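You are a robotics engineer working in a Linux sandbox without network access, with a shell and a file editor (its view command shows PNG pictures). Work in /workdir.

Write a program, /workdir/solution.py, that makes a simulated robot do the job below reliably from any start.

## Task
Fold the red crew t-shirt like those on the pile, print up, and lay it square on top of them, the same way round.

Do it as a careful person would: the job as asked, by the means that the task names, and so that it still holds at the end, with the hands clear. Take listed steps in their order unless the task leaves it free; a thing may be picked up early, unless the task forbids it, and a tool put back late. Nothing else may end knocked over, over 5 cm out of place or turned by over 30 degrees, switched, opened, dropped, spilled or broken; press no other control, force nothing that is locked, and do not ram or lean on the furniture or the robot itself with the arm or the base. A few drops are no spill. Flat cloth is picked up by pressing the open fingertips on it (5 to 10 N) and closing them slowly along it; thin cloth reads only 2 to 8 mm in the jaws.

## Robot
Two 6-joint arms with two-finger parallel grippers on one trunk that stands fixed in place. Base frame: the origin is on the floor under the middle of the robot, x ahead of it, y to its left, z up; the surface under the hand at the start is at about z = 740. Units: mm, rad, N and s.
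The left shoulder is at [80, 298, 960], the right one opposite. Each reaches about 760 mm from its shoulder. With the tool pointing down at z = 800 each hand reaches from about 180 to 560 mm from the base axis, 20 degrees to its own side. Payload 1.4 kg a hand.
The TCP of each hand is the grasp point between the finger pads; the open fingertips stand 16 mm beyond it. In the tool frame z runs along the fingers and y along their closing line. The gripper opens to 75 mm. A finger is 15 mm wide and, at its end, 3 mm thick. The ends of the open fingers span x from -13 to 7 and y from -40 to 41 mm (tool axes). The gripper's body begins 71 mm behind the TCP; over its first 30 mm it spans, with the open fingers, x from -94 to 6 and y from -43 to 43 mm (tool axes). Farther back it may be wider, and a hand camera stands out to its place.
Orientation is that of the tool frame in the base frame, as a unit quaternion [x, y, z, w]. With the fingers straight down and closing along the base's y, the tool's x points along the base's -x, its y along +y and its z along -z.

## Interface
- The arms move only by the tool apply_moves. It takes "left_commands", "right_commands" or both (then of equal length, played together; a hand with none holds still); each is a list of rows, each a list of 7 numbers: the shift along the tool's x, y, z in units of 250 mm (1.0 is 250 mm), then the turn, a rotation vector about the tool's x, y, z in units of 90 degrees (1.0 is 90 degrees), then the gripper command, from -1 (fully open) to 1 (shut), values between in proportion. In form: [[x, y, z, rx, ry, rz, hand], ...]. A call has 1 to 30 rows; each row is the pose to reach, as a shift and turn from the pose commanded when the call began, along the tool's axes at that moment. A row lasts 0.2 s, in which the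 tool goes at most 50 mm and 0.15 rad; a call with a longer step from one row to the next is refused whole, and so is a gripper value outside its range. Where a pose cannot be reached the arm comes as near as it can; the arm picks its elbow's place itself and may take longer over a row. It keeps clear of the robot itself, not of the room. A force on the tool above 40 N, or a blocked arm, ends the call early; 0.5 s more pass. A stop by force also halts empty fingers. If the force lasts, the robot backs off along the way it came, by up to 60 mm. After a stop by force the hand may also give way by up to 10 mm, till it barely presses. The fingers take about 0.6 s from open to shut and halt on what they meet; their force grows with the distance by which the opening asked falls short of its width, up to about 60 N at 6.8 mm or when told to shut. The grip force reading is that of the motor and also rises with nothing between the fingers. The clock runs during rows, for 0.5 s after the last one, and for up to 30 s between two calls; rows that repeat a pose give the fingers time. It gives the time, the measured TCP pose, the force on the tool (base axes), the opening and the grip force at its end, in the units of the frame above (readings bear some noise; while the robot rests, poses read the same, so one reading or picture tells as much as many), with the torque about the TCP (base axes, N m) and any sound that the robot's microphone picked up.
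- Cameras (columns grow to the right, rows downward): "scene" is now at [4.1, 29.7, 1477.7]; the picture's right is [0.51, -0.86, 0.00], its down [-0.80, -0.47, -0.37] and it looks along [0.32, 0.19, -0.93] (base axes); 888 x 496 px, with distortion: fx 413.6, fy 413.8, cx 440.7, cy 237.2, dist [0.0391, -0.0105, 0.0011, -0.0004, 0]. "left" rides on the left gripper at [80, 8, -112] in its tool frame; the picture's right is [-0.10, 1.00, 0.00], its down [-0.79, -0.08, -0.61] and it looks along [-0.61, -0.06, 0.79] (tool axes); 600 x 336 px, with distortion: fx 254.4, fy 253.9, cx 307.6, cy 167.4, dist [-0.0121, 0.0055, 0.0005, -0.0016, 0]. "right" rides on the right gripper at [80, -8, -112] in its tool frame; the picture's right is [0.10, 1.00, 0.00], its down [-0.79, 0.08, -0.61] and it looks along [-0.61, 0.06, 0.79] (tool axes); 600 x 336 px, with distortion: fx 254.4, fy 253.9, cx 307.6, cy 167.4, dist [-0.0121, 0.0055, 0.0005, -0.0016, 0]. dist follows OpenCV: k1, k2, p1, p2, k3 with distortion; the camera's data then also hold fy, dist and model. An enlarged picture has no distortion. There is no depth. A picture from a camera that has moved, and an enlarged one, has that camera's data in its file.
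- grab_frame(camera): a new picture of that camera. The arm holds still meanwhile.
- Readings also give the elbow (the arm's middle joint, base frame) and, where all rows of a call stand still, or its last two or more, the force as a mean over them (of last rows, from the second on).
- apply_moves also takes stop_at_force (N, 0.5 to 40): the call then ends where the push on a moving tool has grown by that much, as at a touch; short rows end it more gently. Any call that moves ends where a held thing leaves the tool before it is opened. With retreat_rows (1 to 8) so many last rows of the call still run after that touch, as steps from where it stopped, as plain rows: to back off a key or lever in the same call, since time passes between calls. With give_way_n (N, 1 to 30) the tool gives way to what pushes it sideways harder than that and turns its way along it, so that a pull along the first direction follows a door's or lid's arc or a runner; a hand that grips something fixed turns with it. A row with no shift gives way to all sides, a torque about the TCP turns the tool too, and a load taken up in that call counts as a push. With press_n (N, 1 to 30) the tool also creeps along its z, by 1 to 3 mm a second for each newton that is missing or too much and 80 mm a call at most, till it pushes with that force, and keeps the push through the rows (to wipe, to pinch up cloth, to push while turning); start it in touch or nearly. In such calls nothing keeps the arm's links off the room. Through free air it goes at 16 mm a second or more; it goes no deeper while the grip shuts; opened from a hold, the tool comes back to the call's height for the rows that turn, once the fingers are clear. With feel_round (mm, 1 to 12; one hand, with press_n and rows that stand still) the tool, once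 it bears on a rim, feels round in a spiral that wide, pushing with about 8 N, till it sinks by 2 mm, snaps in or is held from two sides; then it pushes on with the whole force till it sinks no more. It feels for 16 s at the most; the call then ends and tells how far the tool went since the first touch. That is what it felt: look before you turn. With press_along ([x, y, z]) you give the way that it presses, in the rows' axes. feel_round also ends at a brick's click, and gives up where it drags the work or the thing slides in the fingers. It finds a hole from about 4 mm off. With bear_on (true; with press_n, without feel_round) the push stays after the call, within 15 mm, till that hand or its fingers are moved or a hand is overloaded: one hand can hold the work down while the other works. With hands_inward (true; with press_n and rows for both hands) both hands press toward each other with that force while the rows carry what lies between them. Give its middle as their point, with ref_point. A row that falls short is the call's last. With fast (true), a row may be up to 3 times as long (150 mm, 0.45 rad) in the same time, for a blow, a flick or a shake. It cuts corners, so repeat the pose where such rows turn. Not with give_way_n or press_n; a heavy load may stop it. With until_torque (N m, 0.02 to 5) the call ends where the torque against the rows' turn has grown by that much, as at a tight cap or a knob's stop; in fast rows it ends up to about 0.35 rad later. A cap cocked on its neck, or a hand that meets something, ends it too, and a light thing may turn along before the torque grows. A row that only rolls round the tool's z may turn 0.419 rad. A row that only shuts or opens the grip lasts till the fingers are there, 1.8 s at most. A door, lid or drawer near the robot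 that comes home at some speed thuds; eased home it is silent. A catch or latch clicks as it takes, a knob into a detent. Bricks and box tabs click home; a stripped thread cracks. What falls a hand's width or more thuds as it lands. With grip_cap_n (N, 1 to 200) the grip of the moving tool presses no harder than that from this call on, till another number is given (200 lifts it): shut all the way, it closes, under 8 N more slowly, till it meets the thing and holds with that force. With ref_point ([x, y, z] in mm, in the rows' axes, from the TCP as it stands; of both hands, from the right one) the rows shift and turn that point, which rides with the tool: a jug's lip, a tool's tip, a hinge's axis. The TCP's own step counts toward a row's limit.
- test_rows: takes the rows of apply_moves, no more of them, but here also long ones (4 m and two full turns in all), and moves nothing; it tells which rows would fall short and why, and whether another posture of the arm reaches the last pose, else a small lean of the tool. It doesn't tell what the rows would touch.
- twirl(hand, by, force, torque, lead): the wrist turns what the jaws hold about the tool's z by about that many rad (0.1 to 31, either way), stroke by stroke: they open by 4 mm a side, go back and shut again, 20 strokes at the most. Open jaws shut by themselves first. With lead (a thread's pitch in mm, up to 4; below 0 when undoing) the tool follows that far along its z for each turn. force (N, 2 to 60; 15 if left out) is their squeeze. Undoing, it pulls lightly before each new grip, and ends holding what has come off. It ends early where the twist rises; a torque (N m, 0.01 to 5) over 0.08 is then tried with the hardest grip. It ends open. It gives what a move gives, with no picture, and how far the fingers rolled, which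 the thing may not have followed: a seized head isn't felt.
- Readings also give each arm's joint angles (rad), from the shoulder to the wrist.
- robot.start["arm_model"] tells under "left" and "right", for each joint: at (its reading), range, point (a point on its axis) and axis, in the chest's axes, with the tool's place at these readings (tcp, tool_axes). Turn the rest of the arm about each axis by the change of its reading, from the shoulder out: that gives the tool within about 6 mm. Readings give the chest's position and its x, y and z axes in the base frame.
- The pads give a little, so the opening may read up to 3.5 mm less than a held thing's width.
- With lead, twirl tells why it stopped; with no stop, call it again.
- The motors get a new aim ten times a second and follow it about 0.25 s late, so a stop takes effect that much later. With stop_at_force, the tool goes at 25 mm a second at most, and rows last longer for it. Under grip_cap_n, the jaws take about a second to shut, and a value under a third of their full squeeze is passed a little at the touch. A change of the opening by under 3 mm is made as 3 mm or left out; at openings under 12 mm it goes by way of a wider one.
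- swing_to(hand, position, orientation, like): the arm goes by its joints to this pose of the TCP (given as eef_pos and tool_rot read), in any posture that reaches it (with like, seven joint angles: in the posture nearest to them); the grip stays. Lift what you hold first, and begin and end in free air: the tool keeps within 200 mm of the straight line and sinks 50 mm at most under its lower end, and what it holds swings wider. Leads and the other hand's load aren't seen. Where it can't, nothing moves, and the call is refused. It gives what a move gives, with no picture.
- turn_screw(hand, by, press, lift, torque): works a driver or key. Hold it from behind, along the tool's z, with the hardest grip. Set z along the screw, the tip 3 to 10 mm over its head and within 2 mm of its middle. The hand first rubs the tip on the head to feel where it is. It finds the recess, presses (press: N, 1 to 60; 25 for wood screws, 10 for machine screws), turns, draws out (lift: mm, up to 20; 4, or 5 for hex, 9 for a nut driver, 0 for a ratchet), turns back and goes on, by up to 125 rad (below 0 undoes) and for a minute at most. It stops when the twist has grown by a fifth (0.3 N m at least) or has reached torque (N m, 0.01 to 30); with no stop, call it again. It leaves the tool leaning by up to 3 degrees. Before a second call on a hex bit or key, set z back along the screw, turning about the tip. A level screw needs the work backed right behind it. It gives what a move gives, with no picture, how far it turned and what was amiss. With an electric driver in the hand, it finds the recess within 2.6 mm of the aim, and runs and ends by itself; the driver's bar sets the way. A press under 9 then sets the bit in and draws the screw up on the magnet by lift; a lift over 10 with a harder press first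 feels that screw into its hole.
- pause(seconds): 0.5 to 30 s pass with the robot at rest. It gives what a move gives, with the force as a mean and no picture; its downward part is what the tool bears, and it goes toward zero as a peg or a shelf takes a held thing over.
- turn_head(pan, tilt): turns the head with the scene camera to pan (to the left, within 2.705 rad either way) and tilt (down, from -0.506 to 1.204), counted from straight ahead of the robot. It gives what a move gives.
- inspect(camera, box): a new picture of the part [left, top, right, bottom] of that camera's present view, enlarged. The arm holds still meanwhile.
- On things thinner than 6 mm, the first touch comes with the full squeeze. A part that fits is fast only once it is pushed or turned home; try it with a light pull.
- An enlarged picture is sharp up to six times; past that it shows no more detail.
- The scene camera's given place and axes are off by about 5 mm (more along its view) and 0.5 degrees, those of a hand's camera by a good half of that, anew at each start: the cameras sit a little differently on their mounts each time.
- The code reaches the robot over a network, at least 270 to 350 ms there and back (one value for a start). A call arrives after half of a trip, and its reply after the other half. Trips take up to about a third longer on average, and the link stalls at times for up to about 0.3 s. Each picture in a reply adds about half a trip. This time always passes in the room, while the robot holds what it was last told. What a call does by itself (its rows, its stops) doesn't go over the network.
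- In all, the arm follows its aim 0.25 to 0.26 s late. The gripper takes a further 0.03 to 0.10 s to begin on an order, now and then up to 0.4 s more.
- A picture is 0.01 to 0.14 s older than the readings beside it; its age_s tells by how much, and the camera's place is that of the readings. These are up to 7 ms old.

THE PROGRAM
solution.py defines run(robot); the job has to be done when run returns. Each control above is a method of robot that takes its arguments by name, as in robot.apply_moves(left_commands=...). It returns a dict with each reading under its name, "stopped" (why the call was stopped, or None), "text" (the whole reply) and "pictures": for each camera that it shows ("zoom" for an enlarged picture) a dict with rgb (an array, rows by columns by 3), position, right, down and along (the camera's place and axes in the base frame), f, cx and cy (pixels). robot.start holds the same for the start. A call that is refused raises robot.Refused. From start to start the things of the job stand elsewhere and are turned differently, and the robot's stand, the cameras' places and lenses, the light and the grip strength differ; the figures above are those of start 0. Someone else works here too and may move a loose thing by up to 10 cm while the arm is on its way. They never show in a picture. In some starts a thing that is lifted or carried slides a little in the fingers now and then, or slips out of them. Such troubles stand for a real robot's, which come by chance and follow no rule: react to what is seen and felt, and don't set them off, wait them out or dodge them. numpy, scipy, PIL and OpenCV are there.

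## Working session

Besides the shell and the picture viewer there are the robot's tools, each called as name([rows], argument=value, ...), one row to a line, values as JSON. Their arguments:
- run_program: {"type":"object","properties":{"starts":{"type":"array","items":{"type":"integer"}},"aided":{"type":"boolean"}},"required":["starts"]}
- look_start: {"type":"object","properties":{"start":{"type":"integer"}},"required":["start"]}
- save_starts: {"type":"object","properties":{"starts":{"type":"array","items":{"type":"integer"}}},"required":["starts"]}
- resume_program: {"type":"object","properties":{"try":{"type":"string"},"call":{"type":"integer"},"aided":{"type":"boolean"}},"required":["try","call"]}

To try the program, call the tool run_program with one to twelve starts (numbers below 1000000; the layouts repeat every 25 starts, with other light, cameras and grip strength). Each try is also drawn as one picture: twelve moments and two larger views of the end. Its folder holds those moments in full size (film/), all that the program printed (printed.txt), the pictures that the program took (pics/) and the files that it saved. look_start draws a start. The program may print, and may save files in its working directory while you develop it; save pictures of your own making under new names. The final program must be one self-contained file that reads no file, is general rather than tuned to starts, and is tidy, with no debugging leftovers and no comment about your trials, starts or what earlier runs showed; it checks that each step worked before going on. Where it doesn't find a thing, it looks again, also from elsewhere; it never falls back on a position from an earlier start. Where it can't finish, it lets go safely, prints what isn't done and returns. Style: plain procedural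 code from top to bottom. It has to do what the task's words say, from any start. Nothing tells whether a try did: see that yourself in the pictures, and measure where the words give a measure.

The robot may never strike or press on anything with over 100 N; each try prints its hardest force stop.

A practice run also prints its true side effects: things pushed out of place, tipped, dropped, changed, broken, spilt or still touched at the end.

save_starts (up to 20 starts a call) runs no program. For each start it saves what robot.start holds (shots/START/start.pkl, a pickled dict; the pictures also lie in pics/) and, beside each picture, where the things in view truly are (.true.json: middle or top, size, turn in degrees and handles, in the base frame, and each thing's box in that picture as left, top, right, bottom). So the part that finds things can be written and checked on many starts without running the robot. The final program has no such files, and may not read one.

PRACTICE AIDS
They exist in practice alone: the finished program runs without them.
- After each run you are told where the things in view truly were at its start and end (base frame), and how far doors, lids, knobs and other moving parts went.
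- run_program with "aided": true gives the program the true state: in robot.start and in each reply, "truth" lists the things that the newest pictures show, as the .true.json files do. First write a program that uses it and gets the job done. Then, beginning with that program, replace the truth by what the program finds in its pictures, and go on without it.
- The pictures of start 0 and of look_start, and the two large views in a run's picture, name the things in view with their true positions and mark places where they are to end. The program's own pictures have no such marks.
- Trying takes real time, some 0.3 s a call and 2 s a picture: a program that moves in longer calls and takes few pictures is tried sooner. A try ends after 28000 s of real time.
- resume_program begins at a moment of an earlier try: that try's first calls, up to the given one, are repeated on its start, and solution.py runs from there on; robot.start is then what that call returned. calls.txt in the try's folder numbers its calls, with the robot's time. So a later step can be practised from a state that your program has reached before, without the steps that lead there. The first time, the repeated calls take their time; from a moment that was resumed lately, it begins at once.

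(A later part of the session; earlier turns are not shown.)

```bash
cd /workdir && sed -n 1,420p dev/main.py
```

```text
"""Folds the loose t-shirt and lays it on the pile.

1. The shirt is lifted by its side seams and drawn out flat on the table, print up.
2. It is lifted at the waist and laid down again, which folds the hem half under.
3. The pile, which only the right arm reaches, is slid to where both arms do.
4. The shirt is lifted along its right fold line and draped on the pile, which folds both sides under.
5. The pile is slid back to its place.

Lengths are in mm and angles in degrees, in the base frame. A "place" is a pair of a point and a direction to the collar.
"""
from collections import namedtuple

import cv2
import numpy as np
from scipy import ndimage, optimize, stats
from scipy.spatial.transform import Rotation as Rot, Slerp

HANDS = ("left", "right")
SIDE = {"left": 1.0, "right": -1.0}
DOWN = np.diag([-1.0, 1.0, -1.0])
TIP = np.array([-3.0, 0.0, 16.0])
BOARD = np.array([[160.0, 411.5, 890.0], [160.0, -411.5, 890.0]])  # front corners of the board that carries the arms

TABLE = 740.0
PILE_TOP = 779.0
PILE_HALF_LENGTH = 186.0
PILE_HALF_WIDTH = 143.0
PILE_MIDDLE = 14.5  # this and the next three are counted from the round emblem of the print
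WAIST_FOLD = 175.0
SIDE_FOLD = 135.0
SHOULDER = 167.0

CELL = 2.0
GRID = np.stack(np.meshgrid(np.arange(960.0, 100.0, -CELL), np.arange(820.0, -820.0, -CELL), indexing="ij"), -1)

# A pinch: where, the shift for each new attempt, the fingers' yaw, opening, tilt and sway, and how thick the cloth must read in them.
Spot = namedtuple("Spot", "point shift yaw opening tilt sway thickness", defaults=(0.0, 0.0, 0.7))

now = {}    # the newest readings
sent = {}   # hand -> commanded position and axes, as the motors read them
grip = {}   # hand -> commanded opening
flaws = {}  # hand -> errors of its readings: a shift, then pitch, sway and roll in rad
seen = {}   # what the last look showed


class Failed(Exception):
    pass


# ---------------------------------------------------------------- geometry

def unit(v):
    return np.asarray(v, float) / max(np.linalg.norm(v), 1e-9)


def at(xy, z):
    return np.array([xy[0], xy[1], z], float)


def left_of(v):
    return np.array([-v[1], v[0]])


def angle_of(v):
    return float(np.degrees(np.arctan2(v[1], v[0])))


def heading(degrees):
    return np.array([np.cos(np.radians(degrees)), np.sin(np.radians(degrees))])


def turned(v, degrees):
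    return heading(degrees) @ [v, left_of(v)]


def wrap(degrees):
    return (degrees + 180.0) % 360.0 - 180.0


def point_of(place, along, leftwards):
    return place[0] + along * place[1] + leftwards * left_of(place[1])


def relative(place, points):
    return (points - place[0]) @ place[1], (points - place[0]) @ left_of(place[1])


def pile_corners(pile, margin=0.0):
    return np.array([point_of(pile, a * (PILE_HALF_LENGTH + margin), b * (PILE_HALF_WIDTH + margin)) for a in (-1, 1) for b in (-1, 1)])


def from_shoulder(hand, p):
    return np.array([p[0] - 60.0, p[1] - 300.0 * SIDE[hand]])


def reading_error(hand, p, R, flaw):
    """Shift and turn from a hand's pose as read to the true one. Pitch and sway arise behind the fingers, so they also shift them."""
    across = at(left_of(unit(from_shoulder(hand, p))), 0.0)
    pitch, sway, roll = flaw[3] * across, flaw[4] * np.cross(across, R[:, 2]), flaw[5] * R[:, 2]
    shift = flaw[:3] + [212.0 * flaw[3], 0.0, 0.0] + np.cross(320.0 * pitch + 100.0 * sway, R[:, 2])
    return shift, Rot.from_rotvec(pitch + sway + roll).as_matrix()


def as_read(hand, p, R):
    shift, turn = reading_error(hand, p, R, flaws[hand])
    return p - shift, turn.T @ R


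def as_true(hand, p, R, flaw):
    true = p, R
    for _ in range(3):
        shift, turn = reading_error(hand, *true, flaw)
        true = p + shift, turn @ R
    return true


def joints(hand, p, R):
    """The arm's joint angles for a tool pose, and its least room (rad or dm) to joint limits, the board and the table."""
    room = 1.0
    for offset, radius in (((80, 0, -112), 26), ((-44, 0, -135), 36), ((0, 45, -90), 10), ((0, -45, -90), 10)):
        x, y, z = p + R @ offset
        room = min(room, (min(max(x - 160, abs(y) - 420, z - 900), z - TABLE) - radius) / 100.0)
    p, R = as_read(hand, p, R)
    w = p - 166.2 * R[:, 2] - 44.0 * R[:, 0] - [60.0, 300.0 * SIDE[hand], 960.0]
    out = unit([w[0], w[1], 0.0])
    across = np.array([-out[1], out[0], 0.0])
    pitch = np.arctan2(-R[2, 2], R[:, 2] @ out)
    r, h = w @ out - 74.0 * np.cos(pitch) - 20.0, w[2] + 74.0 * np.sin(pitch)
    d = np.hypot(r, h)
    if d > 513.0:
        return None, (513.0 - d) / 100.0
    elbow = np.arccos(np.clip((264.0 ** 2 + 252.2 ** 2 - d * d) / (2 * 264.0 * 252.2), -1, 1))
    q2 = np.arctan2(r, h) - np.arccos(np.clip((264.0 ** 2 + d * d - 252.2 ** 2) / (2 * 264.0 * d), -1, 1))
    q4 = pitch - (q2 - elbow + np.pi / 2) - 0.240
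    q5 = np.arcsin(np.clip(R[:, 2] @ across, -1, 1))
    x0 = -np.sin(pitch) * out - [0, 0, np.cos(pitch)]
    q6 = np.arctan2(np.cross(x0, R[:, 0]) @ R[:, 2], x0 @ R[:, 0])
    q = np.array([np.arctan2(out[1], out[0]), q2, elbow + 0.0975, q4, q5, q6])
    return q, min(room, 2.059 - q2, q2 + 1.536, (513.0 - d) / 100.0, q[2] - 0.3, 1.536 - abs(q4), 1.536 - abs(q5), 2.059 - abs(q6),
                  (w[:2] @ unit(from_shoulder(hand, p)) - 45.0) / 100.0)


def tool(hand, p, yaw, tilt, lean, sway=0.0):
    """Tool axes for fingers turned by yaw, tilted about their closing line, swayed along it and leaning away from the shoulder."""
    bearing = angle_of(from_shoulder(hand, p))
    turn = np.clip(yaw - bearing, -112.0, 112.0)
    return (Rot.from_euler("ZYZ", [bearing, -lean, turn], degrees=True) * Rot.from_euler("YX", [-tilt, sway], degrees=True)).as_matrix() @ DOWN


def pose(hand, p, yaw, tilt=0.0, sway=0.0):
    """The most upright tool axes with which the fingertips reach p."""
    options = []
    for lean in sorted(range(-30, 150, 2), key=abs):
        R = tool(hand, p, yaw, tilt, lean, sway)
        options.append((joints(hand, p - R @ TIP, R)[1], R))
        if options[-1][0] > 0.07:
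            break
    return max(options, key=lambda option: option[0])[1]


def pinch_pose(hand, xy, spot):
    """Tool axes and yaw for a pinch at xy, as near to the spot's yaw and tilt as the arm's reach allows."""
    bearing = angle_of(from_shoulder(hand, xy))
    options = []
    for change in range(0, 121, 6):
        other = spot.yaw + np.clip(bearing - spot.yaw, -change, change)
        options += [(change + 0.6 * abs(tilt - spot.tilt), other, tilt, 0) for tilt in range(-26, 43, 2)]
        options += [(change + 2.0 * abs(lean) + spot.tilt, other, 0, lean) for lean in range(-4, 9, 2)]
    for _, other, tilt, lean in sorted(options):
        R = tool(hand, xy, other, tilt, lean, spot.sway)
        p = at(xy, TABLE + 5) - R @ TIP
        if joints(hand, p, R)[1] > 0.05 and joints(hand, p + [0, 0, 58], R)[1] > 0.02:
            return R, other
    raise Failed("a place to pinch is out of reach")


def pressed(hand, p, R, force):
    """The pose to command so that the soft joints press the fingertips down at (p, R) with that force."""
    q = joints(hand, p, R)[0]
    out = at(heading(np.degrees(q[0])), 0.0)
    shoulder = np.array([60.0, 300.0 * SIDE[hand], 960.0]) + 20.0 * out
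    elbow = shoulder + 264.0 * (np.sin(q[1]) * out + [0.0, 0.0, np.cos(q[1])])
    tip = p + R @ TIP
    for pivot, stiffness in ((p - 166.0 * R[:, 2], 25e3), (elbow, 90e3), (shoulder, 90e3)):
        turn = Rot.from_rotvec(np.cross(tip - pivot, [0.0, 0.0, -force]) / stiffness).as_matrix()
        p, R = pivot + turn @ (p - pivot), turn @ R
    return p - [0.0, 0.0, force / 2], R


# ---------------------------------------------------------------- seeing

def project(picture, points):
    d = points - picture["position"]
    depth = np.maximum(d @ picture["along"], 1.0)
    x, y = d @ picture["right"] / depth, d @ picture["down"] / depth
    if "dist" in picture:
        k1, k2, p1, p2, k3 = picture["dist"]
        r2 = np.minimum(x * x + y * y, 3.0)
        gain = 1 + k1 * r2 + k2 * r2 ** 2 + k3 * r2 ** 3
        x, y = x * gain + 2 * p1 * x * y + p2 * (r2 + 2 * x * x), y * gain + p1 * (r2 + 2 * y * y) + 2 * p2 * x * y
    return np.stack([picture["cx"] + picture["f"] * x, picture["cy"] + picture.get("fy", picture["f"]) * y], -1)


def from_above(picture, z, grid=GRID):
    """The picture's colours at the grid's points on the level z."""
    pixels = project(picture, np.dstack([grid, np.full(grid.shape[:2], z)])).astype(np.float32)
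    return cv2.remap(picture["rgb"].astype(np.float32), pixels[..., 0], pixels[..., 1], cv2.INTER_LINEAR)


def corrected(picture, error):
    turn = Rot.from_rotvec(error[3:])
    return dict(picture, position=picture["position"] + error[:3], **{axis: turn.apply(picture[axis]) for axis in ("right", "down", "along")})


def brightening(picture, xs, ys, axis):
    grey = np.log(from_above(picture, BOARD[0, 2], np.dstack(np.meshgrid(xs, ys, indexing="ij"))).mean(2) + 8.0)
    return ndimage.gaussian_filter1d(ndimage.uniform_filter1d(grey, 3, axis=1 - axis), 2, axis=axis, order=1)


def camera_error(picture):
    """Shift and turn that set the head camera right, from where it sees the front corners of the robot's own dark board."""
    near, ys = np.arange(-28.0, 28.0, 0.5), np.arange(-380.0, 381.0, 10.0)
    rise = brightening(picture, BOARD[0, 0] + near, ys, 0)
    peaks = (rise > 0.4 * rise.max(0)) & (rise >= ndimage.maximum_filter1d(rise, 9, axis=0))
    edge = BOARD[0, 0] + near[np.argmax(peaks, axis=0)]
    slope = stats.theilslopes(edge, ys)[0]
    corners = BOARD.copy()
    for corner in corners:
        corner[0] = np.median(edge - slope * ys) + slope * corner[1]
        outwards = corner[1] + np.sign(corner[1]) * near
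        corner[1] = outwards[np.argmax(brightening(picture, corner[0] - np.arange(4.0, 20.0, 2.0), outwards, 1).mean(0))]
    pixels = project(picture, corners)
    usual = np.array([4.0, 4.0, 6.0, 0.007, 0.007, 0.007])
    fit = optimize.least_squares(lambda v: [*(project(corrected(picture, v * usual), BOARD) - pixels).ravel() / 0.4, *v], np.zeros(6))
    say('camera', corners.ravel(), fit.x, fit.cost)
    return fit.x * usual if fit.cost < 12 else np.zeros(6)


def aim_head(robot, pan, tilt):
    robot.turn_head(pan=pan, tilt=tilt)
    picture = robot.grab_frame(camera="scene")["pictures"]["scene"]
    pixels = project(picture, np.array([[x, y, TABLE] for x in (150.0, 900.0) for y in (-800.0, 780.0)]))
    size = picture["rgb"].shape[1::-1]
    box = [int(v) for v in (*np.clip(pixels.min(0), 0, size), *np.clip(pixels.max(0), 0, size))]
    seen.update(head=(pan, tilt), error=camera_error(picture), box=box)


def photo(robot):
    """An enlarged head picture of the table."""
    reply = robot.inspect(camera="scene", box=seen["box"])
    log_truth(reply)
    return corrected(reply["pictures"]["zoom"], seen["error"])


def morph(mask, operation, radius):
    size = 2 * int(round(radius / CELL)) + 1
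    return cv2.morphologyEx(mask.astype(np.uint8), operation, cv2.getStructuringElement(cv2.MORPH_ELLIPSE, (size, size))) > 0


def area(mask):
    return mask.sum() * CELL ** 2


def blobs(mask, least_area):
    labels, count = ndimage.label(mask)
    return sorted((m for m in (labels == i + 1 for i in range(count)) if area(m) >= least_area), key=area, reverse=True)


def run_length(mask, start, way):
    """How far the mask reaches from start in the given direction."""
    points = start + np.arange(0.0, 900.0)[None, :, None] * way + np.arange(-8, 9, 4)[:, None, None] * left_of(way)
    covered = ndimage.map_coordinates(mask.astype(np.uint8), np.moveaxis((GRID[0, 0] - points) / CELL, -1, 0), order=0)
    return float(np.median(np.argmin(covered, axis=1)))


def colours(view):
    """Masks of the cloth and of the white and the yellow of its print."""
    r, g, b = np.moveaxis(cv2.GaussianBlur(view, (0, 0), 0.7) + 4.0, -1, 0)
    red = (r > 1.45 * g) & (r > 1.3 * b)
    cloth = morph(ndimage.binary_fill_holes(morph(red, cv2.MORPH_CLOSE, 4)), cv2.MORPH_OPEN, 4)
    if not cloth.any():
        return cloth, cloth, cloth
    ink = morph(cloth, cv2.MORPH_ERODE, 6) & (g > 0.58 * r) & (g > 1.9 * np.median(g[cloth]))
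    return cloth, ink & (b > 0.68 * g), ink & (b < 0.58 * g)


def redness(picture, hidden=()):
    """The picture with two channels: how red each pixel is, and whether it counts, which the dark robot and the hidden bodies do not."""
    r, g, _ = np.moveaxis(cv2.GaussianBlur(picture["rgb"].astype(np.float32), (0, 0), 0.8) + 4.0, -1, 0)
    red = g < 0.66 * r
    if not red.any():
        return dict(picture, rgb=np.dstack([red, red]))
    dark = cv2.morphologyEx((~red & (r < 0.72 * np.median(r[red]))).astype(np.uint8), cv2.MORPH_OPEN, np.ones((3, 3)))
    for corners in hidden:
        cv2.fillConvexPoly(dark, cv2.convexHull(project(picture, corners).astype(np.int32)), 1)
    level = np.clip(3 * (0.95 - g / r) / (0.95 - np.median((g / r)[red])) - 1, 0, 1)
    return dict(picture, rgb=np.dstack([level, 1 - cv2.dilate(dark, np.ones((9, 9)))]))


def prints(white, yellow):
    """The place of each print's round emblem, which stands above a white and a yellow line of text."""
    found = []
    for word in blobs(morph(yellow, cv2.MORPH_CLOSE, 8), 500):
        foot = GRID[word].mean(0)
        ink = GRID[white] - foot
        ink = ink[np.linalg.norm(ink, axis=1) < 145]
        if len(ink) < 200:
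            continue
        turns = angle_of(ink.mean(0)) + np.arange(-25, 25.1, 0.5)
        lines = np.array([np.histogram(ink @ heading(t), 300, (-150, 150))[0] for t in turns], float)
        sharpness = np.square(ndimage.gaussian_filter1d(lines, 2)).sum(1)
        up = heading(turns[np.argmax(ndimage.gaussian_filter1d(sharpness, 3))])
        emblem = ink[ink @ up > 52]
        across = np.mean(np.percentile(emblem @ left_of(up), [3, 97])) if len(emblem) > 60 else 0.0
        found.append((point_of((foot, up), 90.0, across), up))
    return found


def find_pile(picture):
    """The place of the pile's middle: it has the print with a straight edge at half the pile's width to its right."""
    cloth, white, yellow = colours(from_above(picture, PILE_TOP))
    pile, least = None, 45.0
    for emblem, up in prints(white, yellow):
        heights = np.arange(-110.0, 111.0, 10.0)
        edge = np.array([run_length(cloth, emblem + h * up, -left_of(up)) for h in heights])
        slope, width = np.polyfit(heights, edge, 1)
        misfit = abs(width - PILE_HALF_WIDTH) + 3 * np.std(edge - slope * heights) + 100 * abs(slope)
        if misfit < least:
            pile, least = (emblem + PILE_MIDDLE * up, up), misfit
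    say('pile', pile and (pile[0], angle_of(pile[1])), least)
    return pile


def covered_by(picture, pile):
    """Mask of the part of the table that the pile hides."""
    eye, corners = picture["position"], pile_corners(pile, 7.0)
    behind = eye[:2] + (corners - eye[:2]) * (eye[2] - TABLE) / (eye[2] - PILE_TOP)
    cells = np.round((GRID[0, 0] - np.vstack([corners, behind])) / CELL).astype(np.int32)[:, ::-1]
    return cv2.fillConvexPoly(np.zeros(GRID.shape[:2], np.uint8), cv2.convexHull(cells), 1) > 0


def look(robot):
    """Notes the pile, the loose shirt's outline and its print in `seen`, turning the head if one of them does not show."""
    park(robot)
    found = False
    for head in ((0.0, 1.0), (0.2, 1.06), (-0.2, 1.06), (0.0, 1.0)):
        if seen.get("head") != head:
            aim_head(robot, *head)
        picture = photo(robot)
        pile = find_pile(picture) or seen.get("pile")
        if pile is None:
            continue
        view = from_above(picture, TABLE + 4)
        cloth, white, yellow = colours(view)
        loose = cloth & ~covered_by(picture, pile)
        pieces = blobs(morph(loose, cv2.MORPH_OPEN, 12), 15000)
        found = bool(pieces)
        if found:
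            shirt = morph(pieces[0], cv2.MORPH_DILATE, 12) & loose
            marks = prints(white & shirt, yellow & shirt)
            seen.update(picture=picture, pile=pile, cloth=cloth, shirt=shirt, mark=marks[0] if marks else None, red=view[..., 0], ink=white | yellow)
            if marks:
                break
    if not found:
        raise Failed("the shirt or the pile is not in view")


def disturbed(robot):
    """Whether cloth now lies where there was none at the last look."""
    cloth = colours(from_above(photo(robot), TABLE + 4))[0]
    say('disturbed', area(cloth & ~morph(seen["cloth"], cv2.MORPH_DILATE, 10)))
    return area(cloth & ~morph(seen["cloth"], cv2.MORPH_DILATE, 10)) > 1500


def shirt_extent(along, leftwards, degrees):
    """How far the shirt reaches from that point of its print, in a direction counted from the collar's."""
    return run_length(seen["shirt"], point_of(seen["mark"], along, leftwards), turned(seen["mark"][1], degrees))


def rumple():
    """How far the shirt's chest is from lying open and smooth; up to 1 is good."""
    along, across = relative(seen["mark"], GRID)
    plain = (np.abs(across) < 180) & (np.abs(along - 10) < 140) & (np.hypot(along - 190, across) > 112)
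    plain &= morph(seen["shirt"], cv2.MORPH_ERODE, 12) & ~morph(morph(seen["ink"], cv2.MORPH_CLOSE, 20), cv2.MORPH_DILATE, 16)
    creases = area(plain & (ndimage.gaussian_gradient_magnitude(np.log(seen["red"] + 8.0), 1.6) > 0.028))
    shoulders = min(shirt_extent(0, side * SIDE_FOLD, 0) for side in (-1, 1))
    neck = min(shirt_extent(0, side * 78, 0) for side in (-1, 1))
    seams = min(shirt_extent(-130, 0, side * 90) for side in (-1, 1))
    say('rumple', seen["mark"][0], round(angle_of(seen["mark"][1])), 'creases', creases, 'shoulders', shoulders, 'neck', neck, 'seams', seams)
    return max(creases / 3000, (SHOULDER - shoulders) / 20, (195 - neck) / 22, (240 - seams) / 22)


def print_on(picture, pile):
    """The place of the print that lies on top of the pile."""
    marks = prints(*colours(from_above(picture, PILE_TOP + 15))[1:])
    marks = [mark for mark in marks if np.linalg.norm(mark[0] - pile[0]) < 260]
    return min(marks, key=lambda mark: np.linalg.norm(mark[0] - pile[0]), default=None)


# ---------------------------------------------------------------- moving

def measured(hand):
    return np.array(now[hand + "_eef_pos"], float), Rot.from_quat(now[hand + "_tool_rot"]).as_matrix()


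def aim(hand):
    return as_true(hand, *sent[hand], flaws[hand])


def tip_of(hand):
    p, R = aim(hand)
    return p + R @ TIP


def yaw_of(hand):
    p, R = aim(hand)
    upright = Rot.align_vectors([[0.0, 0.0, -1.0]], [R[:, 2]])[0].as_matrix() @ R
    bearing = angle_of(from_shoulder(hand, p))
    return bearing + wrap(angle_of(-upright[:2, 0]) - bearing)
```

```bash
cd /workdir && sed -n 420,900p dev/main.py
```

```text
def holds(hand):
    return grip[hand] == 0 and now[hand + "_gripper_width"] > 0.7


def send(robot, rows, step=49.5, **options):
    """Plays rows of (position, axes, opening) for each hand, splitting steps that are too long. False if it ended early."""
    rows = {hand: [(*as_read(hand, p, R), opening) for p, R, opening in steps] for hand, steps in rows.items()}
    while any(rows.values()):
        start = dict(sent)
        commands = {hand: [] for hand in rows}
        while any(rows[h] and len(commands[h]) < 30 for h in rows):
            shifts = {h: rows[h][0][0] - sent[h][0] for h in rows}
            turns = {h: Rot.from_matrix(sent[h][1].T @ rows[h][0][1]).as_rotvec() for h in rows}
            parts = np.ceil(max(max(np.linalg.norm(shifts[h]) / step, np.linalg.norm(turns[h]) / 0.148, 1.0) for h in rows))
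            for h in rows:
                sent[h] = sent[h][0] + shifts[h] / parts, sent[h][1] @ Rot.from_rotvec(turns[h] / parts).as_matrix()
                grip[h] = rows[h][0][2]
                (p0, R0), (p, R) = start[h], sent[h]
                commands[h].append([*(R0.T @ (p - p0) / 250.0), *(Rot.from_matrix(R0.T @ R).as_rotvec() / (np.pi / 2)), 1.0 - grip[h] / 37.5])
                if parts == 1:
                    rows[h].pop(0)
        reply = robot.apply_moves(**{hand + "_commands": steps for hand, steps in commands.items()}, **options)
        now.update(reply)
        log_extra(reply)
        if reply["stopped"] or any("out of reach" in key for key in reply):
            sent.update({hand: measured(hand) for hand in rows})
            return False
    return True


def carry(robot, ways, step=40.0, opening=None, slant=None):
    """Moves the fingertips together through way points (x, y, z, yaw). opening and slant (tilt, sway) are given by hand."""
    tracks = {}
    for hand, way in ways.items():
        way = np.array([[*tip_of(hand), yaw_of(hand)], *way], float)
        fine = np.concatenate([np.linspace(a, b, 5)[1:] for a, b in zip(way, way[1:])])
        turns = [aim(hand)[1]] + [pose(hand, w[:3], w[3], *(slant or {}).get(hand, ())) for w in fine]
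        tracks[hand] = np.vstack([way[0, :3], fine[:, :3]]) - np.array(turns) @ TIP, Rot.from_matrix(turns)
    cost = np.max([np.maximum(np.linalg.norm(np.diff(p, axis=0), axis=1) / step, (R[:-1].inv() * R[1:]).magnitude() / 0.145)
                   for p, R in tracks.values()], axis=0)
    clock = np.concatenate([[0.0], np.cumsum(cost + 1e-6)])
    ticks = np.linspace(0.0, clock[-1], int(np.ceil(clock[-1])) + 1)[1:]
    rows = {}
    for hand, (p, R) in tracks.items():
        points = np.stack([np.interp(ticks, clock, column) for column in p.T], 1)
        width = (opening or grip)[hand]
        rows[hand] = [(point, axes, width) for point, axes in zip(points, Slerp(clock, R)(ticks).as_matrix())]
    return send(robot, rows)


def is_parked(hand):
    return np.linalg.norm(tip_of(hand) - [120, SIDE[hand] * 560, 984]) < 40


def park(robot, hands=HANDS):
    """Takes the hands out of the head camera's view of the table; one after the other if they are in each other's way."""
    for group in (hands, ["left"], ["right"], ["left"]):
        ways = {}
        for hand in group:
            p, s = tip_of(hand), SIDE[hand]
            if not is_parked(hand):
                ways[hand] = [(np.clip(p[0], 280, 650), p[1] + s * 30, max(p[2], 910), yaw_of(hand)),
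                              (330, s * max(420, s * p[1]), 964, s * 30), (120, s * 560, 984, s * 60)]
        if ways:
            carry(robot, ways, step=49)
            sent.update({hand: measured(hand) for hand in ways})
        if all(map(is_parked, hands)):
            return
    raise Failed("an arm is blocked")


def calibrate(robot, hand):
    """Finds the errors of the hand's readings by matching its camera's picture of the flat shirt with the head's."""
    (p, R), half = measured(hand), now[hand + "_gripper_width"] / 2
    finger = np.array([(-15, -3, 20), (9, -3, 20), (9, 6, 20), (12, 32, -60), (12, -3, -60), (-60, 40, -80), (-60, -3, -80)]) + [0, half, 0]
    palm = np.array([(x, y, -66) for x in (10, -60) for y in (-50, 50)])
    picture = redness(robot.grab_frame(camera=hand)["pictures"][hand], [p + part @ R.T for part in (finger, finger * [1, -1, 1], palm)])
    usable = (np.linalg.norm(GRID - picture["position"][:2], axis=-1) < 370) & (relative(seen["mark"], GRID)[0] > -205)
    usable &= ~morph(covered_by(seen["picture"], seen["pile"]), cv2.MORPH_DILATE, 30) & ~covered_by(picture, seen["pile"])
    window = ndimage.find_objects(usable.astype(int))[0]
    grid, usable = GRID[window][::2, ::2], usable[window][::2, ::2]
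    head = from_above(redness(seen["picture"]), TABLE + 4, grid)
    usual = np.array([5.0, 5.0, 5.0, 0.04, 0.03, 0.04])

    def misfit(change, blur):
        q, Q = as_true(hand, p, R, flaws[hand] + change * usual)
        lever, turn = picture["position"] - p, Rot.from_matrix(Q @ R.T)
        view = from_above(corrected(picture, np.r_[q - p + turn.apply(lever) - lever, turn.as_rotvec()]), TABLE + 4, grid)
        difference = cv2.GaussianBlur((view[..., 0] - head[..., 0]) * view[..., 1] * head[..., 1] * usable, (0, 0), blur)
        return np.r_[blur * difference[::blur, ::blur].ravel(), 0.5 * change]

    change = np.zeros(6)
    for blur in (6, 3, 1):
        change = optimize.least_squares(misfit, change, lambda v, b: optimize.approx_fprime(v, misfit, 0.03, b), args=(blur,), max_nfev=15).x
    flaw = flaws[hand] + change * usual
    say('NOTE flaw', hand, flaw[:3].round(), np.degrees(flaw[3:]).round(1), round(np.sum(misfit(change, 1) ** 2) / 2))
    if np.linalg.norm(flaw[:3]) < 25 and np.linalg.norm(flaw[3:]) < 0.22:
        flaws[hand] = flaw * [1, 1, 0, 1, 1, 1]


def hover(robot, spots, attempt):
    """Brings the open fingers just above the spots. Returns the pose and opening with which each hand would touch the table."""
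    touch, approach = {}, {}
    for h, spot in spots.items():
        xy = spot.point + attempt * spot.shift
        R, yaw = pinch_pose(h, xy, spot)
        sag = 3.0 + 6.0 * (np.linalg.norm(from_shoulder(h, xy)) / 620.0) ** 2
        p = at(xy, TABLE + sag) - R @ TIP
        touch[h], approach[h] = (p, R, min(spot.opening + 5.0 * attempt, 75.0)), [(max(p[0], 280), p[1], TABLE + 134, yaw)]
        say('pinch', h, xy.round(), round(spot.yaw), round(yaw), round(np.degrees(np.arccos(-R[2, 2] * .999999))))
    if any(tip_of(h)[2] > TABLE + 134 for h in spots):
        carry(robot, approach, step=49, opening={h: touch[h][2] for h in spots})
    send(robot, {h: [(*aim(h), opening)] * (attempt > 0) + [(p + [0, 0, 55], R, opening)] for h, (p, R, opening) in touch.items()})
    log('hover')
    return touch


def pinch(robot, spots, force, flat=True, attempts=3):
    """Presses the open fingers on the cloth and shuts them. False, with the hands empty, if it was moved or not caught."""
    touch = hover(robot, spots, 0)
    if disturbed(robot):
        return False
    if flat:
        log_cal(robot, 'hover', spots)
        for hand in HANDS:
            calibrate(robot, hand)
    for attempt in range(attempts):
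        if flat or attempt:
            touch = hover(robot, spots, attempt)
        send(robot, {h: [(p + [0, 0, dz], R, opening) for dz in (32, 17, 8, 2)] + [(*pressed(h, p, R, push), opening) for push in (2.0, 4.0, 6.0)]
                     for h, (p, R, opening) in touch.items()})
        log('touched')
        more = {h: np.clip(force + attempt - now[h + "_force"][2], 0.0, 6.0) for h in spots}
        if not send(robot, {h: [(*pressed(h, p, R, 6.0 + more[h] * share), g) for share, g in ((0.5, opening), (1.0, opening), (1.0, 0.0))]
                            for h, (p, R, opening) in touch.items()}, grip_cap_n=45):
            send(robot, {h: [(*aim(h), 0.0)] for h in spots})
        log('closed')
        send(robot, {h: [(p + [0, 0, 14], R, 0.0)] for h, (p, R, _) in touch.items()}, step=20)
        log('raised')
        spots = {h: spot for h, spot in spots.items() if now[h + "_gripper_width"] < spot.thickness}
        if not spots:
            return True
    let_go(robot, order=(["right"], ["left"]))
    return False


def let_go(robot, order=(HANDS,)):
    """Opens both hands and takes them away, one group of hands after the other."""
    log('down')
    send(robot, {h: [(*aim(h), 30.0)] for h in HANDS})
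    for hands in order:
        carry(robot, {h: [(*(tip_of(h) - 25 * aim(h)[1][:, 2] + [0, 0, 35]), yaw_of(h))] for h in hands}, step=25)
        park(robot, hands)
    log('released')


# ---------------------------------------------------------------- spreading and halving

def hang_and_lay(robot, end, span, drop, yaw, path):
    """Lets the held shirt hang free, then draws it down towards the robot along path, given as (ahead of end, height)."""
    ways = {}
    for h in HANDS:
        p = tip_of(h)
        ways[h] = [(max(p[0] + 20, 290), p[1], TABLE + 90, yaw_of(h))]
        ways[h] += [(*point_of(end, ahead, SIDE[h] * span / 2), TABLE + z, yaw + angle_of(end[1]))
                    for ahead, z in [(290, drop - 60), (370, drop + 60), *path]]
    if not carry(robot, {h: way[:4] for h, way in ways.items()}):
        carry(robot, {h: way[3:4] for h, way in ways.items()})
    log('hanging')
    snap(robot)
    if not carry(robot, {h: way[4:] for h, way in ways.items()}, step=32):
        carry(robot, {h: way[-2:] for h, way in ways.items()})
    let_go(robot)


def spread(robot):
    """Lifts the shirt by its side seams, well below the waist, so that its upper half falls open."""
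    if seen["mark"] is None or abs(angle_of(seen["mark"][1])) > 50:
        points = GRID[seen["shirt"]]
        near = points[points[:, 0] < points[:, 0].min() + 90]
        seen["mark"] = near[np.argmin(np.linalg.norm(near - near.mean(0), axis=1))] + [225, 0], heading(0)
    mark = seen["mark"]
    bunched = shirt_extent(0, 0, 0) + shirt_extent(0, 0, 180) < 430 and shirt_extent(0, 0, 0) < 135
    spots = {}
    for h in HANDS:
        # A bunched hem is taken along in the right hand, so that it does not come to lie under the waist.
        with_hem = bunched and h == "right"
        depth = 220 if with_hem else 249
        while True:
            seam = shirt_extent(-depth, 0, 90 * SIDE[h])
            point = point_of(mark, -depth, SIDE[h] * np.clip(seam - 14, 70, 232))
            if depth < 130 or (point[0] > 235 and seam > 0.8 * min(shirt_extent(40 - depth, 0, 90 * SIDE[h]), 240)):
                break
            depth -= 5
        spots[h] = Spot(point, -7 * SIDE[h] * left_of(mark[1]), angle_of(mark[1]), 75 if bunched else 46, sway=9 * with_hem)
    say('NOTE spread', bunched)
    span = min(np.linalg.norm(spots["left"].point - spots["right"].point) + 40, 430)
    end = np.array([248.0, np.clip(pile_corners(seen["pile"])[:, 1].max() + 297, 60, 260)]), heading(0)
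    if pinch(robot, spots, 8.0, flat=False):
        hang_and_lay(robot, end, span, 428, 0, [(452, 468), (432, 418), (232, 263), (48, 105), (0, 14)])


def halve(robot):
    """Lifts the shirt at its waist; the hem half hangs on the near side and comes to lie underneath."""
    mark, spots, slack = seen["mark"], {}, 13.0
    for h in HANDS:
        depth = np.clip(shirt_extent(-100, SIDE[h] * 190, 180) + 94, 145, WAIST_FOLD)
        outline = shirt_extent(15 - depth, 0, 90 * SIDE[h])
        # An outline wider than the shirt is the hem showing from below, which must stay out of the pinch.
        across = np.interp(outline, (120, 238, 250, 270), (98, 216, 216, 205))
        if seen["pleated"]:
            slack += np.clip(238 - outline, -15, 50)
        spots[h] = Spot(point_of(mark, -depth, SIDE[h] * across), -5 * SIDE[h] * left_of(mark[1]), angle_of(mark[1]) + 90, 44, thickness=1.5)
    say('NOTE halve')
    if pinch(robot, spots, 8.5):
        end, span = (np.array([270.0, 243.0]), heading(-9)), np.linalg.norm(tip_of("left") - tip_of("right")) + slack
        hang_and_lay(robot, end, span, 345, 90, [(455, 404), (462, 386), (444, 357), (255, 285), (20, 45), (0, 14)])
        seen["pleated"] = False


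def spread_and_halve(robot):
    """Works on the shirt until it lies open and folded in half. The demands ease with each further lift."""
    while True:
        look(robot)
        step = spread
        if seen["mark"] and abs(angle_of(seen["mark"][1])) <= 50:
            length = np.median([shirt_extent(-100, across, 180) + 100 for across in (-170, 0, 170)])
            unevenness, skew = rumple() / (1.0 + 0.5 * max(seen["lifts"] - 2, 0)), angle_of(seen["mark"][1])
            say('lengths', [shirt_extent(-100, across, 180) + 100 for across in (-170, 0, 170)], 'unevenness', round(unevenness, 2))
            in_place = abs(skew + 9) < 7 and np.linalg.norm(seen["mark"][0] - [443, 216]) < 45
            if in_place and not seen["pleated"] and length < WAIST_FOLD + 5 + 4 * seen["lifts"] and unevenness < 2.5:
                return
            if length < 215 or (unevenness < 1.3 and abs(skew) < 12):
                step = halve
        seen["lifts"] += 1
        if seen["lifts"] > 9:
            raise Failed("the shirt does not come to lie smooth and folded in half")
        step(robot)


# ---------------------------------------------------------------- sliding the pile

def push_track(pile, goal):
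    """The track along which one fingertip pushes the pile to the goal, the way of the pushed side, and how hard that is (up to 1)."""
    middle, up = pile
    turn = wrap(angle_of(goal[1]) - angle_of(up))
    push = heading(angle_of(goal[0] - middle) - turn / 2)
    length = max(np.linalg.norm(goal[0] - middle), 1.0) / np.sinc(turn / 360)
    sides = [(s * up, PILE_HALF_LENGTH, PILE_HALF_WIDTH - 35) for s in (-1, 1)]
    sides += [(s * left_of(up), PILE_HALF_WIDTH, PILE_HALF_LENGTH - 35) for s in (-1, 1)]
    normal, depth, usable = max(sides, key=lambda side: side[0] @ push)
    # The pile turns by the push's lever over the square of its radius of gyration for each mm that it slides.
    offset = -(120.0 ** 2 * np.radians(turn) / length + depth * (left_of(normal) @ push)) / (normal @ push)
    lever = np.clip(offset, -usable, usable) * left_of(normal) - (depth + 6) * normal
    track = [middle + length * s * np.sinc(s * turn / 360) * turned(push, s * turn / 2) + turned(lever + 12 * push * (s > 0), s * turn)
             for s in np.linspace(0, 1, 6)]
    strain = max(abs(offset) / usable, np.degrees(np.arccos(min(normal @ push, 1.0))) / 25)
    return [track[0] - 26 * normal, *track, track[-1] - 40 * turned(normal, turn)], angle_of(normal), strain


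def slide_pile(robot, goal):
    """Pushes the pile with the shut right hand, slanted so that only its tip touches, low on the pile's side."""
    picture, pile = photo(robot), seen["pile"]
    before = print_on(picture, pile)
    seen["cloth"] = colours(from_above(picture, TABLE + 4))[0]
    track, way, _ = push_track(pile, goal)
    turn = wrap(angle_of(goal[1]) - angle_of(pile[1]))
    if 35 < way < 135:
        yaws, slant = (0, 0), (0, 14)
    elif -60 < way <= 35:
        yaws, slant = (way + 90, way + 90), (0, -14)
    else:
        yaws, slant = (wrap(way + 180), wrap(way + 180) + 0.8 * turn), (-15, 0)
    points = [(max(x, 222), y, TABLE + 5, yaw) for (x, y), yaw in zip(track, np.linspace(*yaws, len(track)))]
    slant = {"right": slant}
    carry(robot, {"right": [(330, -480, 990, -20), (*points[0][:2], TABLE + 190, yaws[0])]}, step=49, opening={"right": 0}, slant=slant)
    if not disturbed(robot):
        if carry(robot, {"right": points[:-1]}, step=18, slant=slant):
            carry(robot, {"right": points[-1:]}, slant=slant)
        carry(robot, {"right": [(*tip_of("right")[:2], TABLE + 170, yaws[1])]}, slant=slant)
        seen["pile"] = goal
    park(robot)
    after = print_on(photo(robot), seen["pile"])
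    if before and after:
        turn = angle_of(after[1]) - angle_of(before[1])
        seen["pile"] = after[0] + turned(pile[0] - before[0], turn), turned(pile[1], turn)
    say('NOTE slid', (seen["pile"][0] - goal[0]).round(), round(angle_of(seen["pile"][1]) - angle_of(goal[1])))


def awkwardness(pile):
    """By how many mm the pile lies too far off for the left hand, too near to the robot or too near to the halved shirt."""
    corner = point_of(pile, -165, -120)
    return max(np.linalg.norm(from_shoulder("left", corner)) - 630, 285 - corner[0], (pile_corners(pile)[:, 1].max() + 55) / 2, 0.0)


def fetch_pile(robot, home):
    """Slides the pile to where both hands reach it and from where one push takes it home again."""
    options = []
    for goal in [(np.array([x, y], float), heading(a)) for x in range(460, 591, 10) for y in range(-360, -239, 10) for a in range(-50, -25, 4)]:
        if awkwardness(goal) < 25:
            strain = max(push_track(seen["pile"], goal)[2], push_track(goal, home)[2])
            cost = 200 * max(strain, 0.8) + 600 * max(strain, 1.0) + 2 * awkwardness(goal)
            options.append((cost + 0.2 * abs(goal[0][0] - 505) + 0.5 * abs(angle_of(goal[1]) + 38), goal))
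    slide_pile(robot, min(options, key=lambda option: option[0])[1])


def is_home(home, distance, degrees):
    return np.linalg.norm(seen["pile"][0] - home[0]) < distance and abs(wrap(angle_of(seen["pile"][1]) - angle_of(home[1]))) < degrees


def return_pile(robot, home):
    """Slides the pile home. The first push goes only half of the way, so that the second can make up for its error."""
    for push in range(4):
        middle, up = seen["pile"]
        turn = wrap(angle_of(home[1]) - angle_of(up))
        if push == 0 and not is_home(home, 90, 180):
            slide_pile(robot, (middle + 0.45 * turned(home[0] - middle, -0.175 * turn), turned(up, 0.65 * turn)))
        elif not is_home(home, 25, 15):
            miss = min(range(-15, 16), key=lambda m: 50 * max(push_track(seen["pile"], (home[0], turned(home[1], m)))[2], 1.0) + abs(m))
            slide_pile(robot, (home[0], turned(home[1], miss)))
    if not is_home(home, 45, 27):
        raise Failed("the pile is not back in its place")


# ---------------------------------------------------------------- folding the sides

def fold_onto_pile(robot):
    """Drapes the halved shirt on the pile, its left side first. False if the shirt is still on the table."""
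    mark, pile = seen["mark"], seen["pile"]
    say('TARGET', *pile[0].round(1), angle_of(pile[1]))
    waist = shirt_extent(0, -SIDE_FOLD, 180)
    hem = 442 - 2 * waist
    # The right hand must catch the hem half as well, which shows in the thickness of its pinch.
    thickness = 4.2 if seen["lifts"] < 5 else 3.6
    spots = {"left": Spot(point_of(mark, 24 - waist, -SIDE_FOLD), 5 * mark[1], -42, 50, tilt=12),
             "right": Spot(point_of(mark, np.clip(hem, 85, 120), -SIDE_FOLD), -12 * mark[1], angle_of(mark[1]) + 24, P['b'], thickness=thickness)}
    seen["pleated"] = True
    if not pinch(robot, spots, 9.0, attempts=2):
        return False

    # (to the collar, leftwards, height) on the pile: the left side is dragged flat, then the chest is rolled back over it.
    path = [(-3, -143, 510), (0, -108, 385), (0, 172, 290), (0, 147, 235), (-4, -67, 60), (-6, -128, 18)]
    ways = {}
    for h in HANDS:
        along = relative(mark, tip_of(h)[:2])[0] - 10 * SIDE[h]
        yaw = min(angle_of(pile[1]) - 28, -56) if h == "left" else angle_of(pile[1]) + 24
        ways[h] = [(*point_of(mark, along + 35, 15 - SIDE_FOLD), TABLE + 110, yaw_of(h)),
                   (*(mark[0] + along * heading(-20) + [20, -30]), TABLE + 330, -20 - 20 * SIDE[h]),
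                   (*(mark[0] + along * heading(-30) + [20, -140]), PILE_TOP + 520, -30 - 20 * SIDE[h])]
        ways[h] += [(*point_of(pile, along + ahead, leftwards), PILE_TOP + z, yaw) for ahead, leftwards, z in path]
    slant = {"left": (10, 0), "right": (25, 0)}
    if not carry(robot, {h: way[:4] for h, way in ways.items()}, step=32, slant=slant) or not all(map(holds, HANDS)):
        put_back(robot)
        return False
    log('hanging')
    snap(robot)
    if not (carry(robot, {h: way[4:7] for h, way in ways.items()}, step=25, slant=slant)
            and carry(robot, {h: way[7:] for h, way in ways.items()}, step=22, slant=slant)) and tip_of("left")[2] > PILE_TOP + 70:
        put_back(robot)
        return False
    snap(robot)
    let_go(robot, order=(["right"], ["left"]))
    return True


def put_back(robot):
    """Lays whatever the hands still hold down on the free part of the table."""
    say('NOTE put back')
    if any(map(holds, HANDS)) and (tip_of("left")[1] < 0 or tip_of("left")[2] > TABLE + 200):
        if tip_of("left")[1] < 0:
            carry(robot, {h: [(*point_of(([450, -40], heading(-30)), -140 * SIDE[h], 0), PILE_TOP + 520, -30 - 20 * SIDE[h])] for h in HANDS})
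        carry(robot, {h: [(*point_of(([440, y], heading(-15)), -140 * SIDE[h], 0), z, -10 - 20 * SIDE[h])
                          for y, z in ((240, tip_of(h)[2]), (60, TABLE + 25))] for h in HANDS})
    let_go(robot, order=(["right"], ["left"]))


def pat(robot):
    """Pats the rolled left edge and the waist fold flat with the open right hand."""
    pile, rows = seen["pile"], []
    for along, leftwards, turn in ((-160, -60, 0), (-160, 20, 0), (-160, 92, 0), (-142, 116, 90), (-45, 118, 90), (70, 118, 90)):
        xy = point_of(pile, along, leftwards)
        R = pose("right", at(xy, PILE_TOP + 70), angle_of(pile[1]) + turn)
        rows += [(at(xy, PILE_TOP + z) - R @ TIP, R, 55.0) for z in (75, 30, 12, 10, 30, 75)]
    if carry(robot, {"right": [(330, -480, 990, -20), (*rows[0][0][:2], 890, angle_of(pile[1]))]}, step=49, opening={"right": 55.0}):
        send(robot, {"right": rows})
    park(robot)
    log('patted')


def check_fold(robot):
    picture, pile = photo(robot), seen["pile"]
    mark = print_on(picture, pile)
    if mark is None:
        raise Failed("no print shows on top of the pile")
    along, across = relative(pile, GRID[morph(colours(from_above(picture, PILE_TOP + 5))[0], cv2.MORPH_OPEN, 6)])
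    say('NOTE check', np.round(relative(pile, mark[0])), round(angle_of(mark[1]) - angle_of(pile[1])), np.round([along.max(), along.min(), across.max(), across.min()]))
    if abs(relative(pile, mark[0])[1]) > 30 or mark[1] @ pile[1] < np.cos(np.radians(12)):
        raise Failed("the shirt lies folded on the pile, but not square")
    if np.abs(along).max() > PILE_HALF_LENGTH + 40 or np.abs(across).max() > PILE_HALF_WIDTH + 25:
        raise Failed("the shirt lies folded on the pile, but stands out beyond it")


# ---------------------------------------------------------------- the job

def run(robot):
    now.update(robot.start)
    seen.clear()
    seen.update(lifts=0, pleated=False)
    for hand in HANDS:
        sent[hand], grip[hand], flaws[hand] = measured(hand), 75.0, np.zeros(6)
    variant(robot)
    home = None
    try:
        for _ in range(8):
            spread_and_halve(robot)
            if awkwardness(seen["pile"]) > 45:
                home = home or seen["pile"]
                fetch_pile(robot, home)
            elif fold_onto_pile(robot):
                pat(robot)
                check_fold(robot)
                break
        else:
            raise Failed("the shirt is not on the pile")
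    except (Failed, robot.Refused) as trouble:
        print("Not done:", trouble)
        if any(map(holds, HANDS)):
            put_back(robot)
    try:
        park(robot)
        if home:
            return_pile(robot, home)
    except (Failed, robot.Refused) as trouble:
        print("Not done:", trouble)
```

```bash
cd /workdir && cat dev/fin.py dev/dbg.py dev/var.py dev/mk.sh dev/brief.sh; ls runs | tail -30
```

```text
"""final bundle in the pile's own frame, from the first picture taken after it was laid"""
import sys,glob,re,os,cv2,numpy as np,types
sys.path.insert(0,'/workdir/dev')
from tv import load
S=types.ModuleType('S'); exec(open('/workdir/dev/main.py').read(),S.__dict__); S.say=lambda *a:None
run=sys.argv[1]
ss=sys.argv[2].split(',') if len(sys.argv)>2 else sorted((d.split('start')[1] for d in glob.glob(f'/workdir/runs/{run}_start*')),key=lambda s:int(s.split('_')[0]))
res=float(os.environ.get('R',1.3)); C=int(os.environ.get('C',4)); ims=[]
for s in ss:
    d=f'/workdir/runs/{run}_start{s}'; err=S.camera_error(load(sorted(glob.glob(d+'/pics/*_scene.png'))[1]))
    fs=sorted(glob.glob(d+'/pics/*_zoom.png')); cs=[S.corrected(load(f),err) for f in fs]
    left=[S.area(S.colours(S.from_above(c,744))[0]&(S.GRID[...,1]>90)) for c in cs]
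    k=max(i for i,a in enumerate(left) if a>8000)+1
    if k>=len(cs): print(s,'not laid'); continue
    c0,up=S.find_pile(cs[k-2]); c=cs[min(k+int(os.environ.get('K',0)),len(cs)-1)]
    A,L=np.meshgrid(np.arange(240,-240,-res),np.arange(220,-220,-res),indexing='ij')
    P=np.dstack([c0+A[...,None]*up+L[...,None]*S.left_of(up),A*0+790]); uv=S.project(c,P).astype(np.float32)
    im=cv2.remap(c['rgb'],uv[...,0],uv[...,1],cv2.INTER_CUBIC)[:,:,::-1]; r=im[...,2].astype(float); mk=r>1.5*im[...,1]+6
    im=np.clip(im*(190/np.percentile(r[mk],80)),0,255).astype(np.uint8).copy(); o=im.copy()
    px=lambda a,l:(int((220-l)/res),int((240-a)/res))
    for g,col in ((0,(255,255,0)),(25,(0,160,0)),(-25,(0,255,0))): cv2.rectangle(o,px(186+g,143+g),px(-186-g,-143-g),col,1)
    im=cv2.addWeighted(im,.55,o,.45,0); cv2.putText(im,s,(4,18),0,.6,(255,0,0),2); ims.append(im)
while len(ims)%C: ims.append(ims[0]*0)
cv2.imwrite('/tmp/a.png',np.vstack([np.hstack(ims[i:i+C]) for i in range(0,len(ims),C)]))

import time
T0 = time.time()
P = {'close': (0.0,), 'span': 640}
def say(*a):
    with np.printoptions(precision=2, suppress=True):
        open('log.txt', 'a').write(' '.join(str(x) for x in a).replace('array', '').replace('np.float64', '') + '\n')
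def log(tag):
    f = lambda v: '(' + ','.join(f'{x:.0f}' for x in v) + ')'
    say(f"[{now['time_s']:.0f}s/{time.time()-T0:.0f}] {tag}", *[f"| {h[0]} {f(now[h+'_eef_pos'])} e{f(measured(h)[0]-sent[h][0])} F{f(now[h+'_force'])} w{now[h+'_gripper_width']} g{now[h+'_gripper_force']:.0f}" for h in HANDS])
def log_extra(reply):
    extra = [k for k in reply if not k.startswith(('left_', 'right_', 'chest', 'head', 'time_s', 'text', 'stopped', 'pictures', 'truth', 'stops so')) and 'joints allow' not in k]
    if extra or reply['stopped']: say('   EXTRA', reply['stopped'], {k: reply[k] for k in extra})
def log_truth(reply):
    for t in reply.get('truth') or []:
        if t['name'].startswith('red') or 'gyr' in P: say('   truth', str({k: v for k, v in t.items() if k not in ('name', 'box', 'size', 'tilt', 'foot_top_z', 'lies_open')}).replace('.0', '').replace("'", ''))
def snap(robot, camera='scene'):
    r = robot.grab_frame(camera=camera)
    if camera == 'scene': log_truth(r)
STARTS = {(413.6, 440.7): 0, (397.1, 440.7): 1, (422.4, 440.7): 2, (358.2, 440.7): 3, (330.2, 440.7): 4, (321.9, 440.7): 5, (404.6, 440.7): 6, (333.4, 440.7): 7, (387.4, 440.7): 8, (306.4, 440.7): 9, (415.1, 440.7): 10, (426.4, 440.7): 11, (345.8, 440.7): 12, (352.0, 440.7): 13, (361.8, 440.7): 14, (399.8, 440.7): 15, (346.4, 440.7): 16, (399.2, 440.7): 17, (395.2, 440.7): 18, (342.6, 440.7): 19, (334.2, 440.7): 25, (369.5, 440.7): 50, (335.3, 440.7): 75, (386.5, 440.7): 100, (367.2, 440.7): 125, (381.9, 440.7): 150, (315.9, 440.7): 175}
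def which(robot):
    p = robot.start['pictures']['scene']
    return STARTS.get((round(p['f'], 1), round(p['cx'], 1)), -1)

import pickle
CAL = []
def variant(robot):
    P.clear(); P.update(gyr=1, b={14: 68, 16: 60, 5: 60, 19: 68, 18: 60, 3: 68}.get(which(robot), (60, 68)[int(robot.start['pictures']['scene']['f']) % 2])); say('NOTE b', P['b'])
def log_cal(robot, tag, hands):
    for h in hands:
        CAL.append(dict(tag=tag, hand=h, lifts=seen['lifts'], time=now['time_s'], q=now[h + '_joint angles'], pos=now[h + '_eef_pos'], rot=now[h + '_tool_rot'],
                        w=now[h + '_gripper_width'], head=seen['picture'], mark=seen['mark'], pile=seen['pile']))
    pickle.dump(CAL, open('cal.pkl', 'wb'))
#!/bin/bash
cd /workdir; cat dev/main.py dev/dbg.py dev/var.py > solution.py; python3 -m py_compile solution.py && date
#!/bin/bash
# brief.sh RUN [starts]
r=$1; shift
for d in $(ls -d /workdir/runs/${r}_start* | sort -V); do s=${d##*start}; [ $# -gt 0 ] && [[ ! " $* " =~ " $s " ]] && continue
echo -n "$s: "; grep -E "closed|squeezed|AGAIN|EXTRA|released|Fail|Error|NOTE" $d/log.txt | sed -E 's/\[([0-9]+)s[^]]*\] (closed|squeezed) \| l [^F]*F\([^,]*,[^,]*,([^)]*)\) w([0-9.]+) g([0-9-]+) \| r [^F]*F\([^,]*,[^,]*,([^)]*)\) w([0-9.]+) g([0-9-]+)/\2@\1 \4(\3N,g\5) \7(\6N,g\8)/; s/closed//; s/.*released.*/|/' | cut -c1-150 | tr '\n' ' '; echo; done
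017_start18
017_start2
017_start5
017_start7
017_start9
018_start10
018_start13
018_start14
018_start16
018_start18
018_start19
018_start3
018_start4
018_start5
018_start6
018_start7
018_start8
019_start0
020_start14
020_start16
020_start18
020_start19
020_start26
020_start27
020_start3
020_start34
020_start37
020_start40
020_start42
020_start5
```

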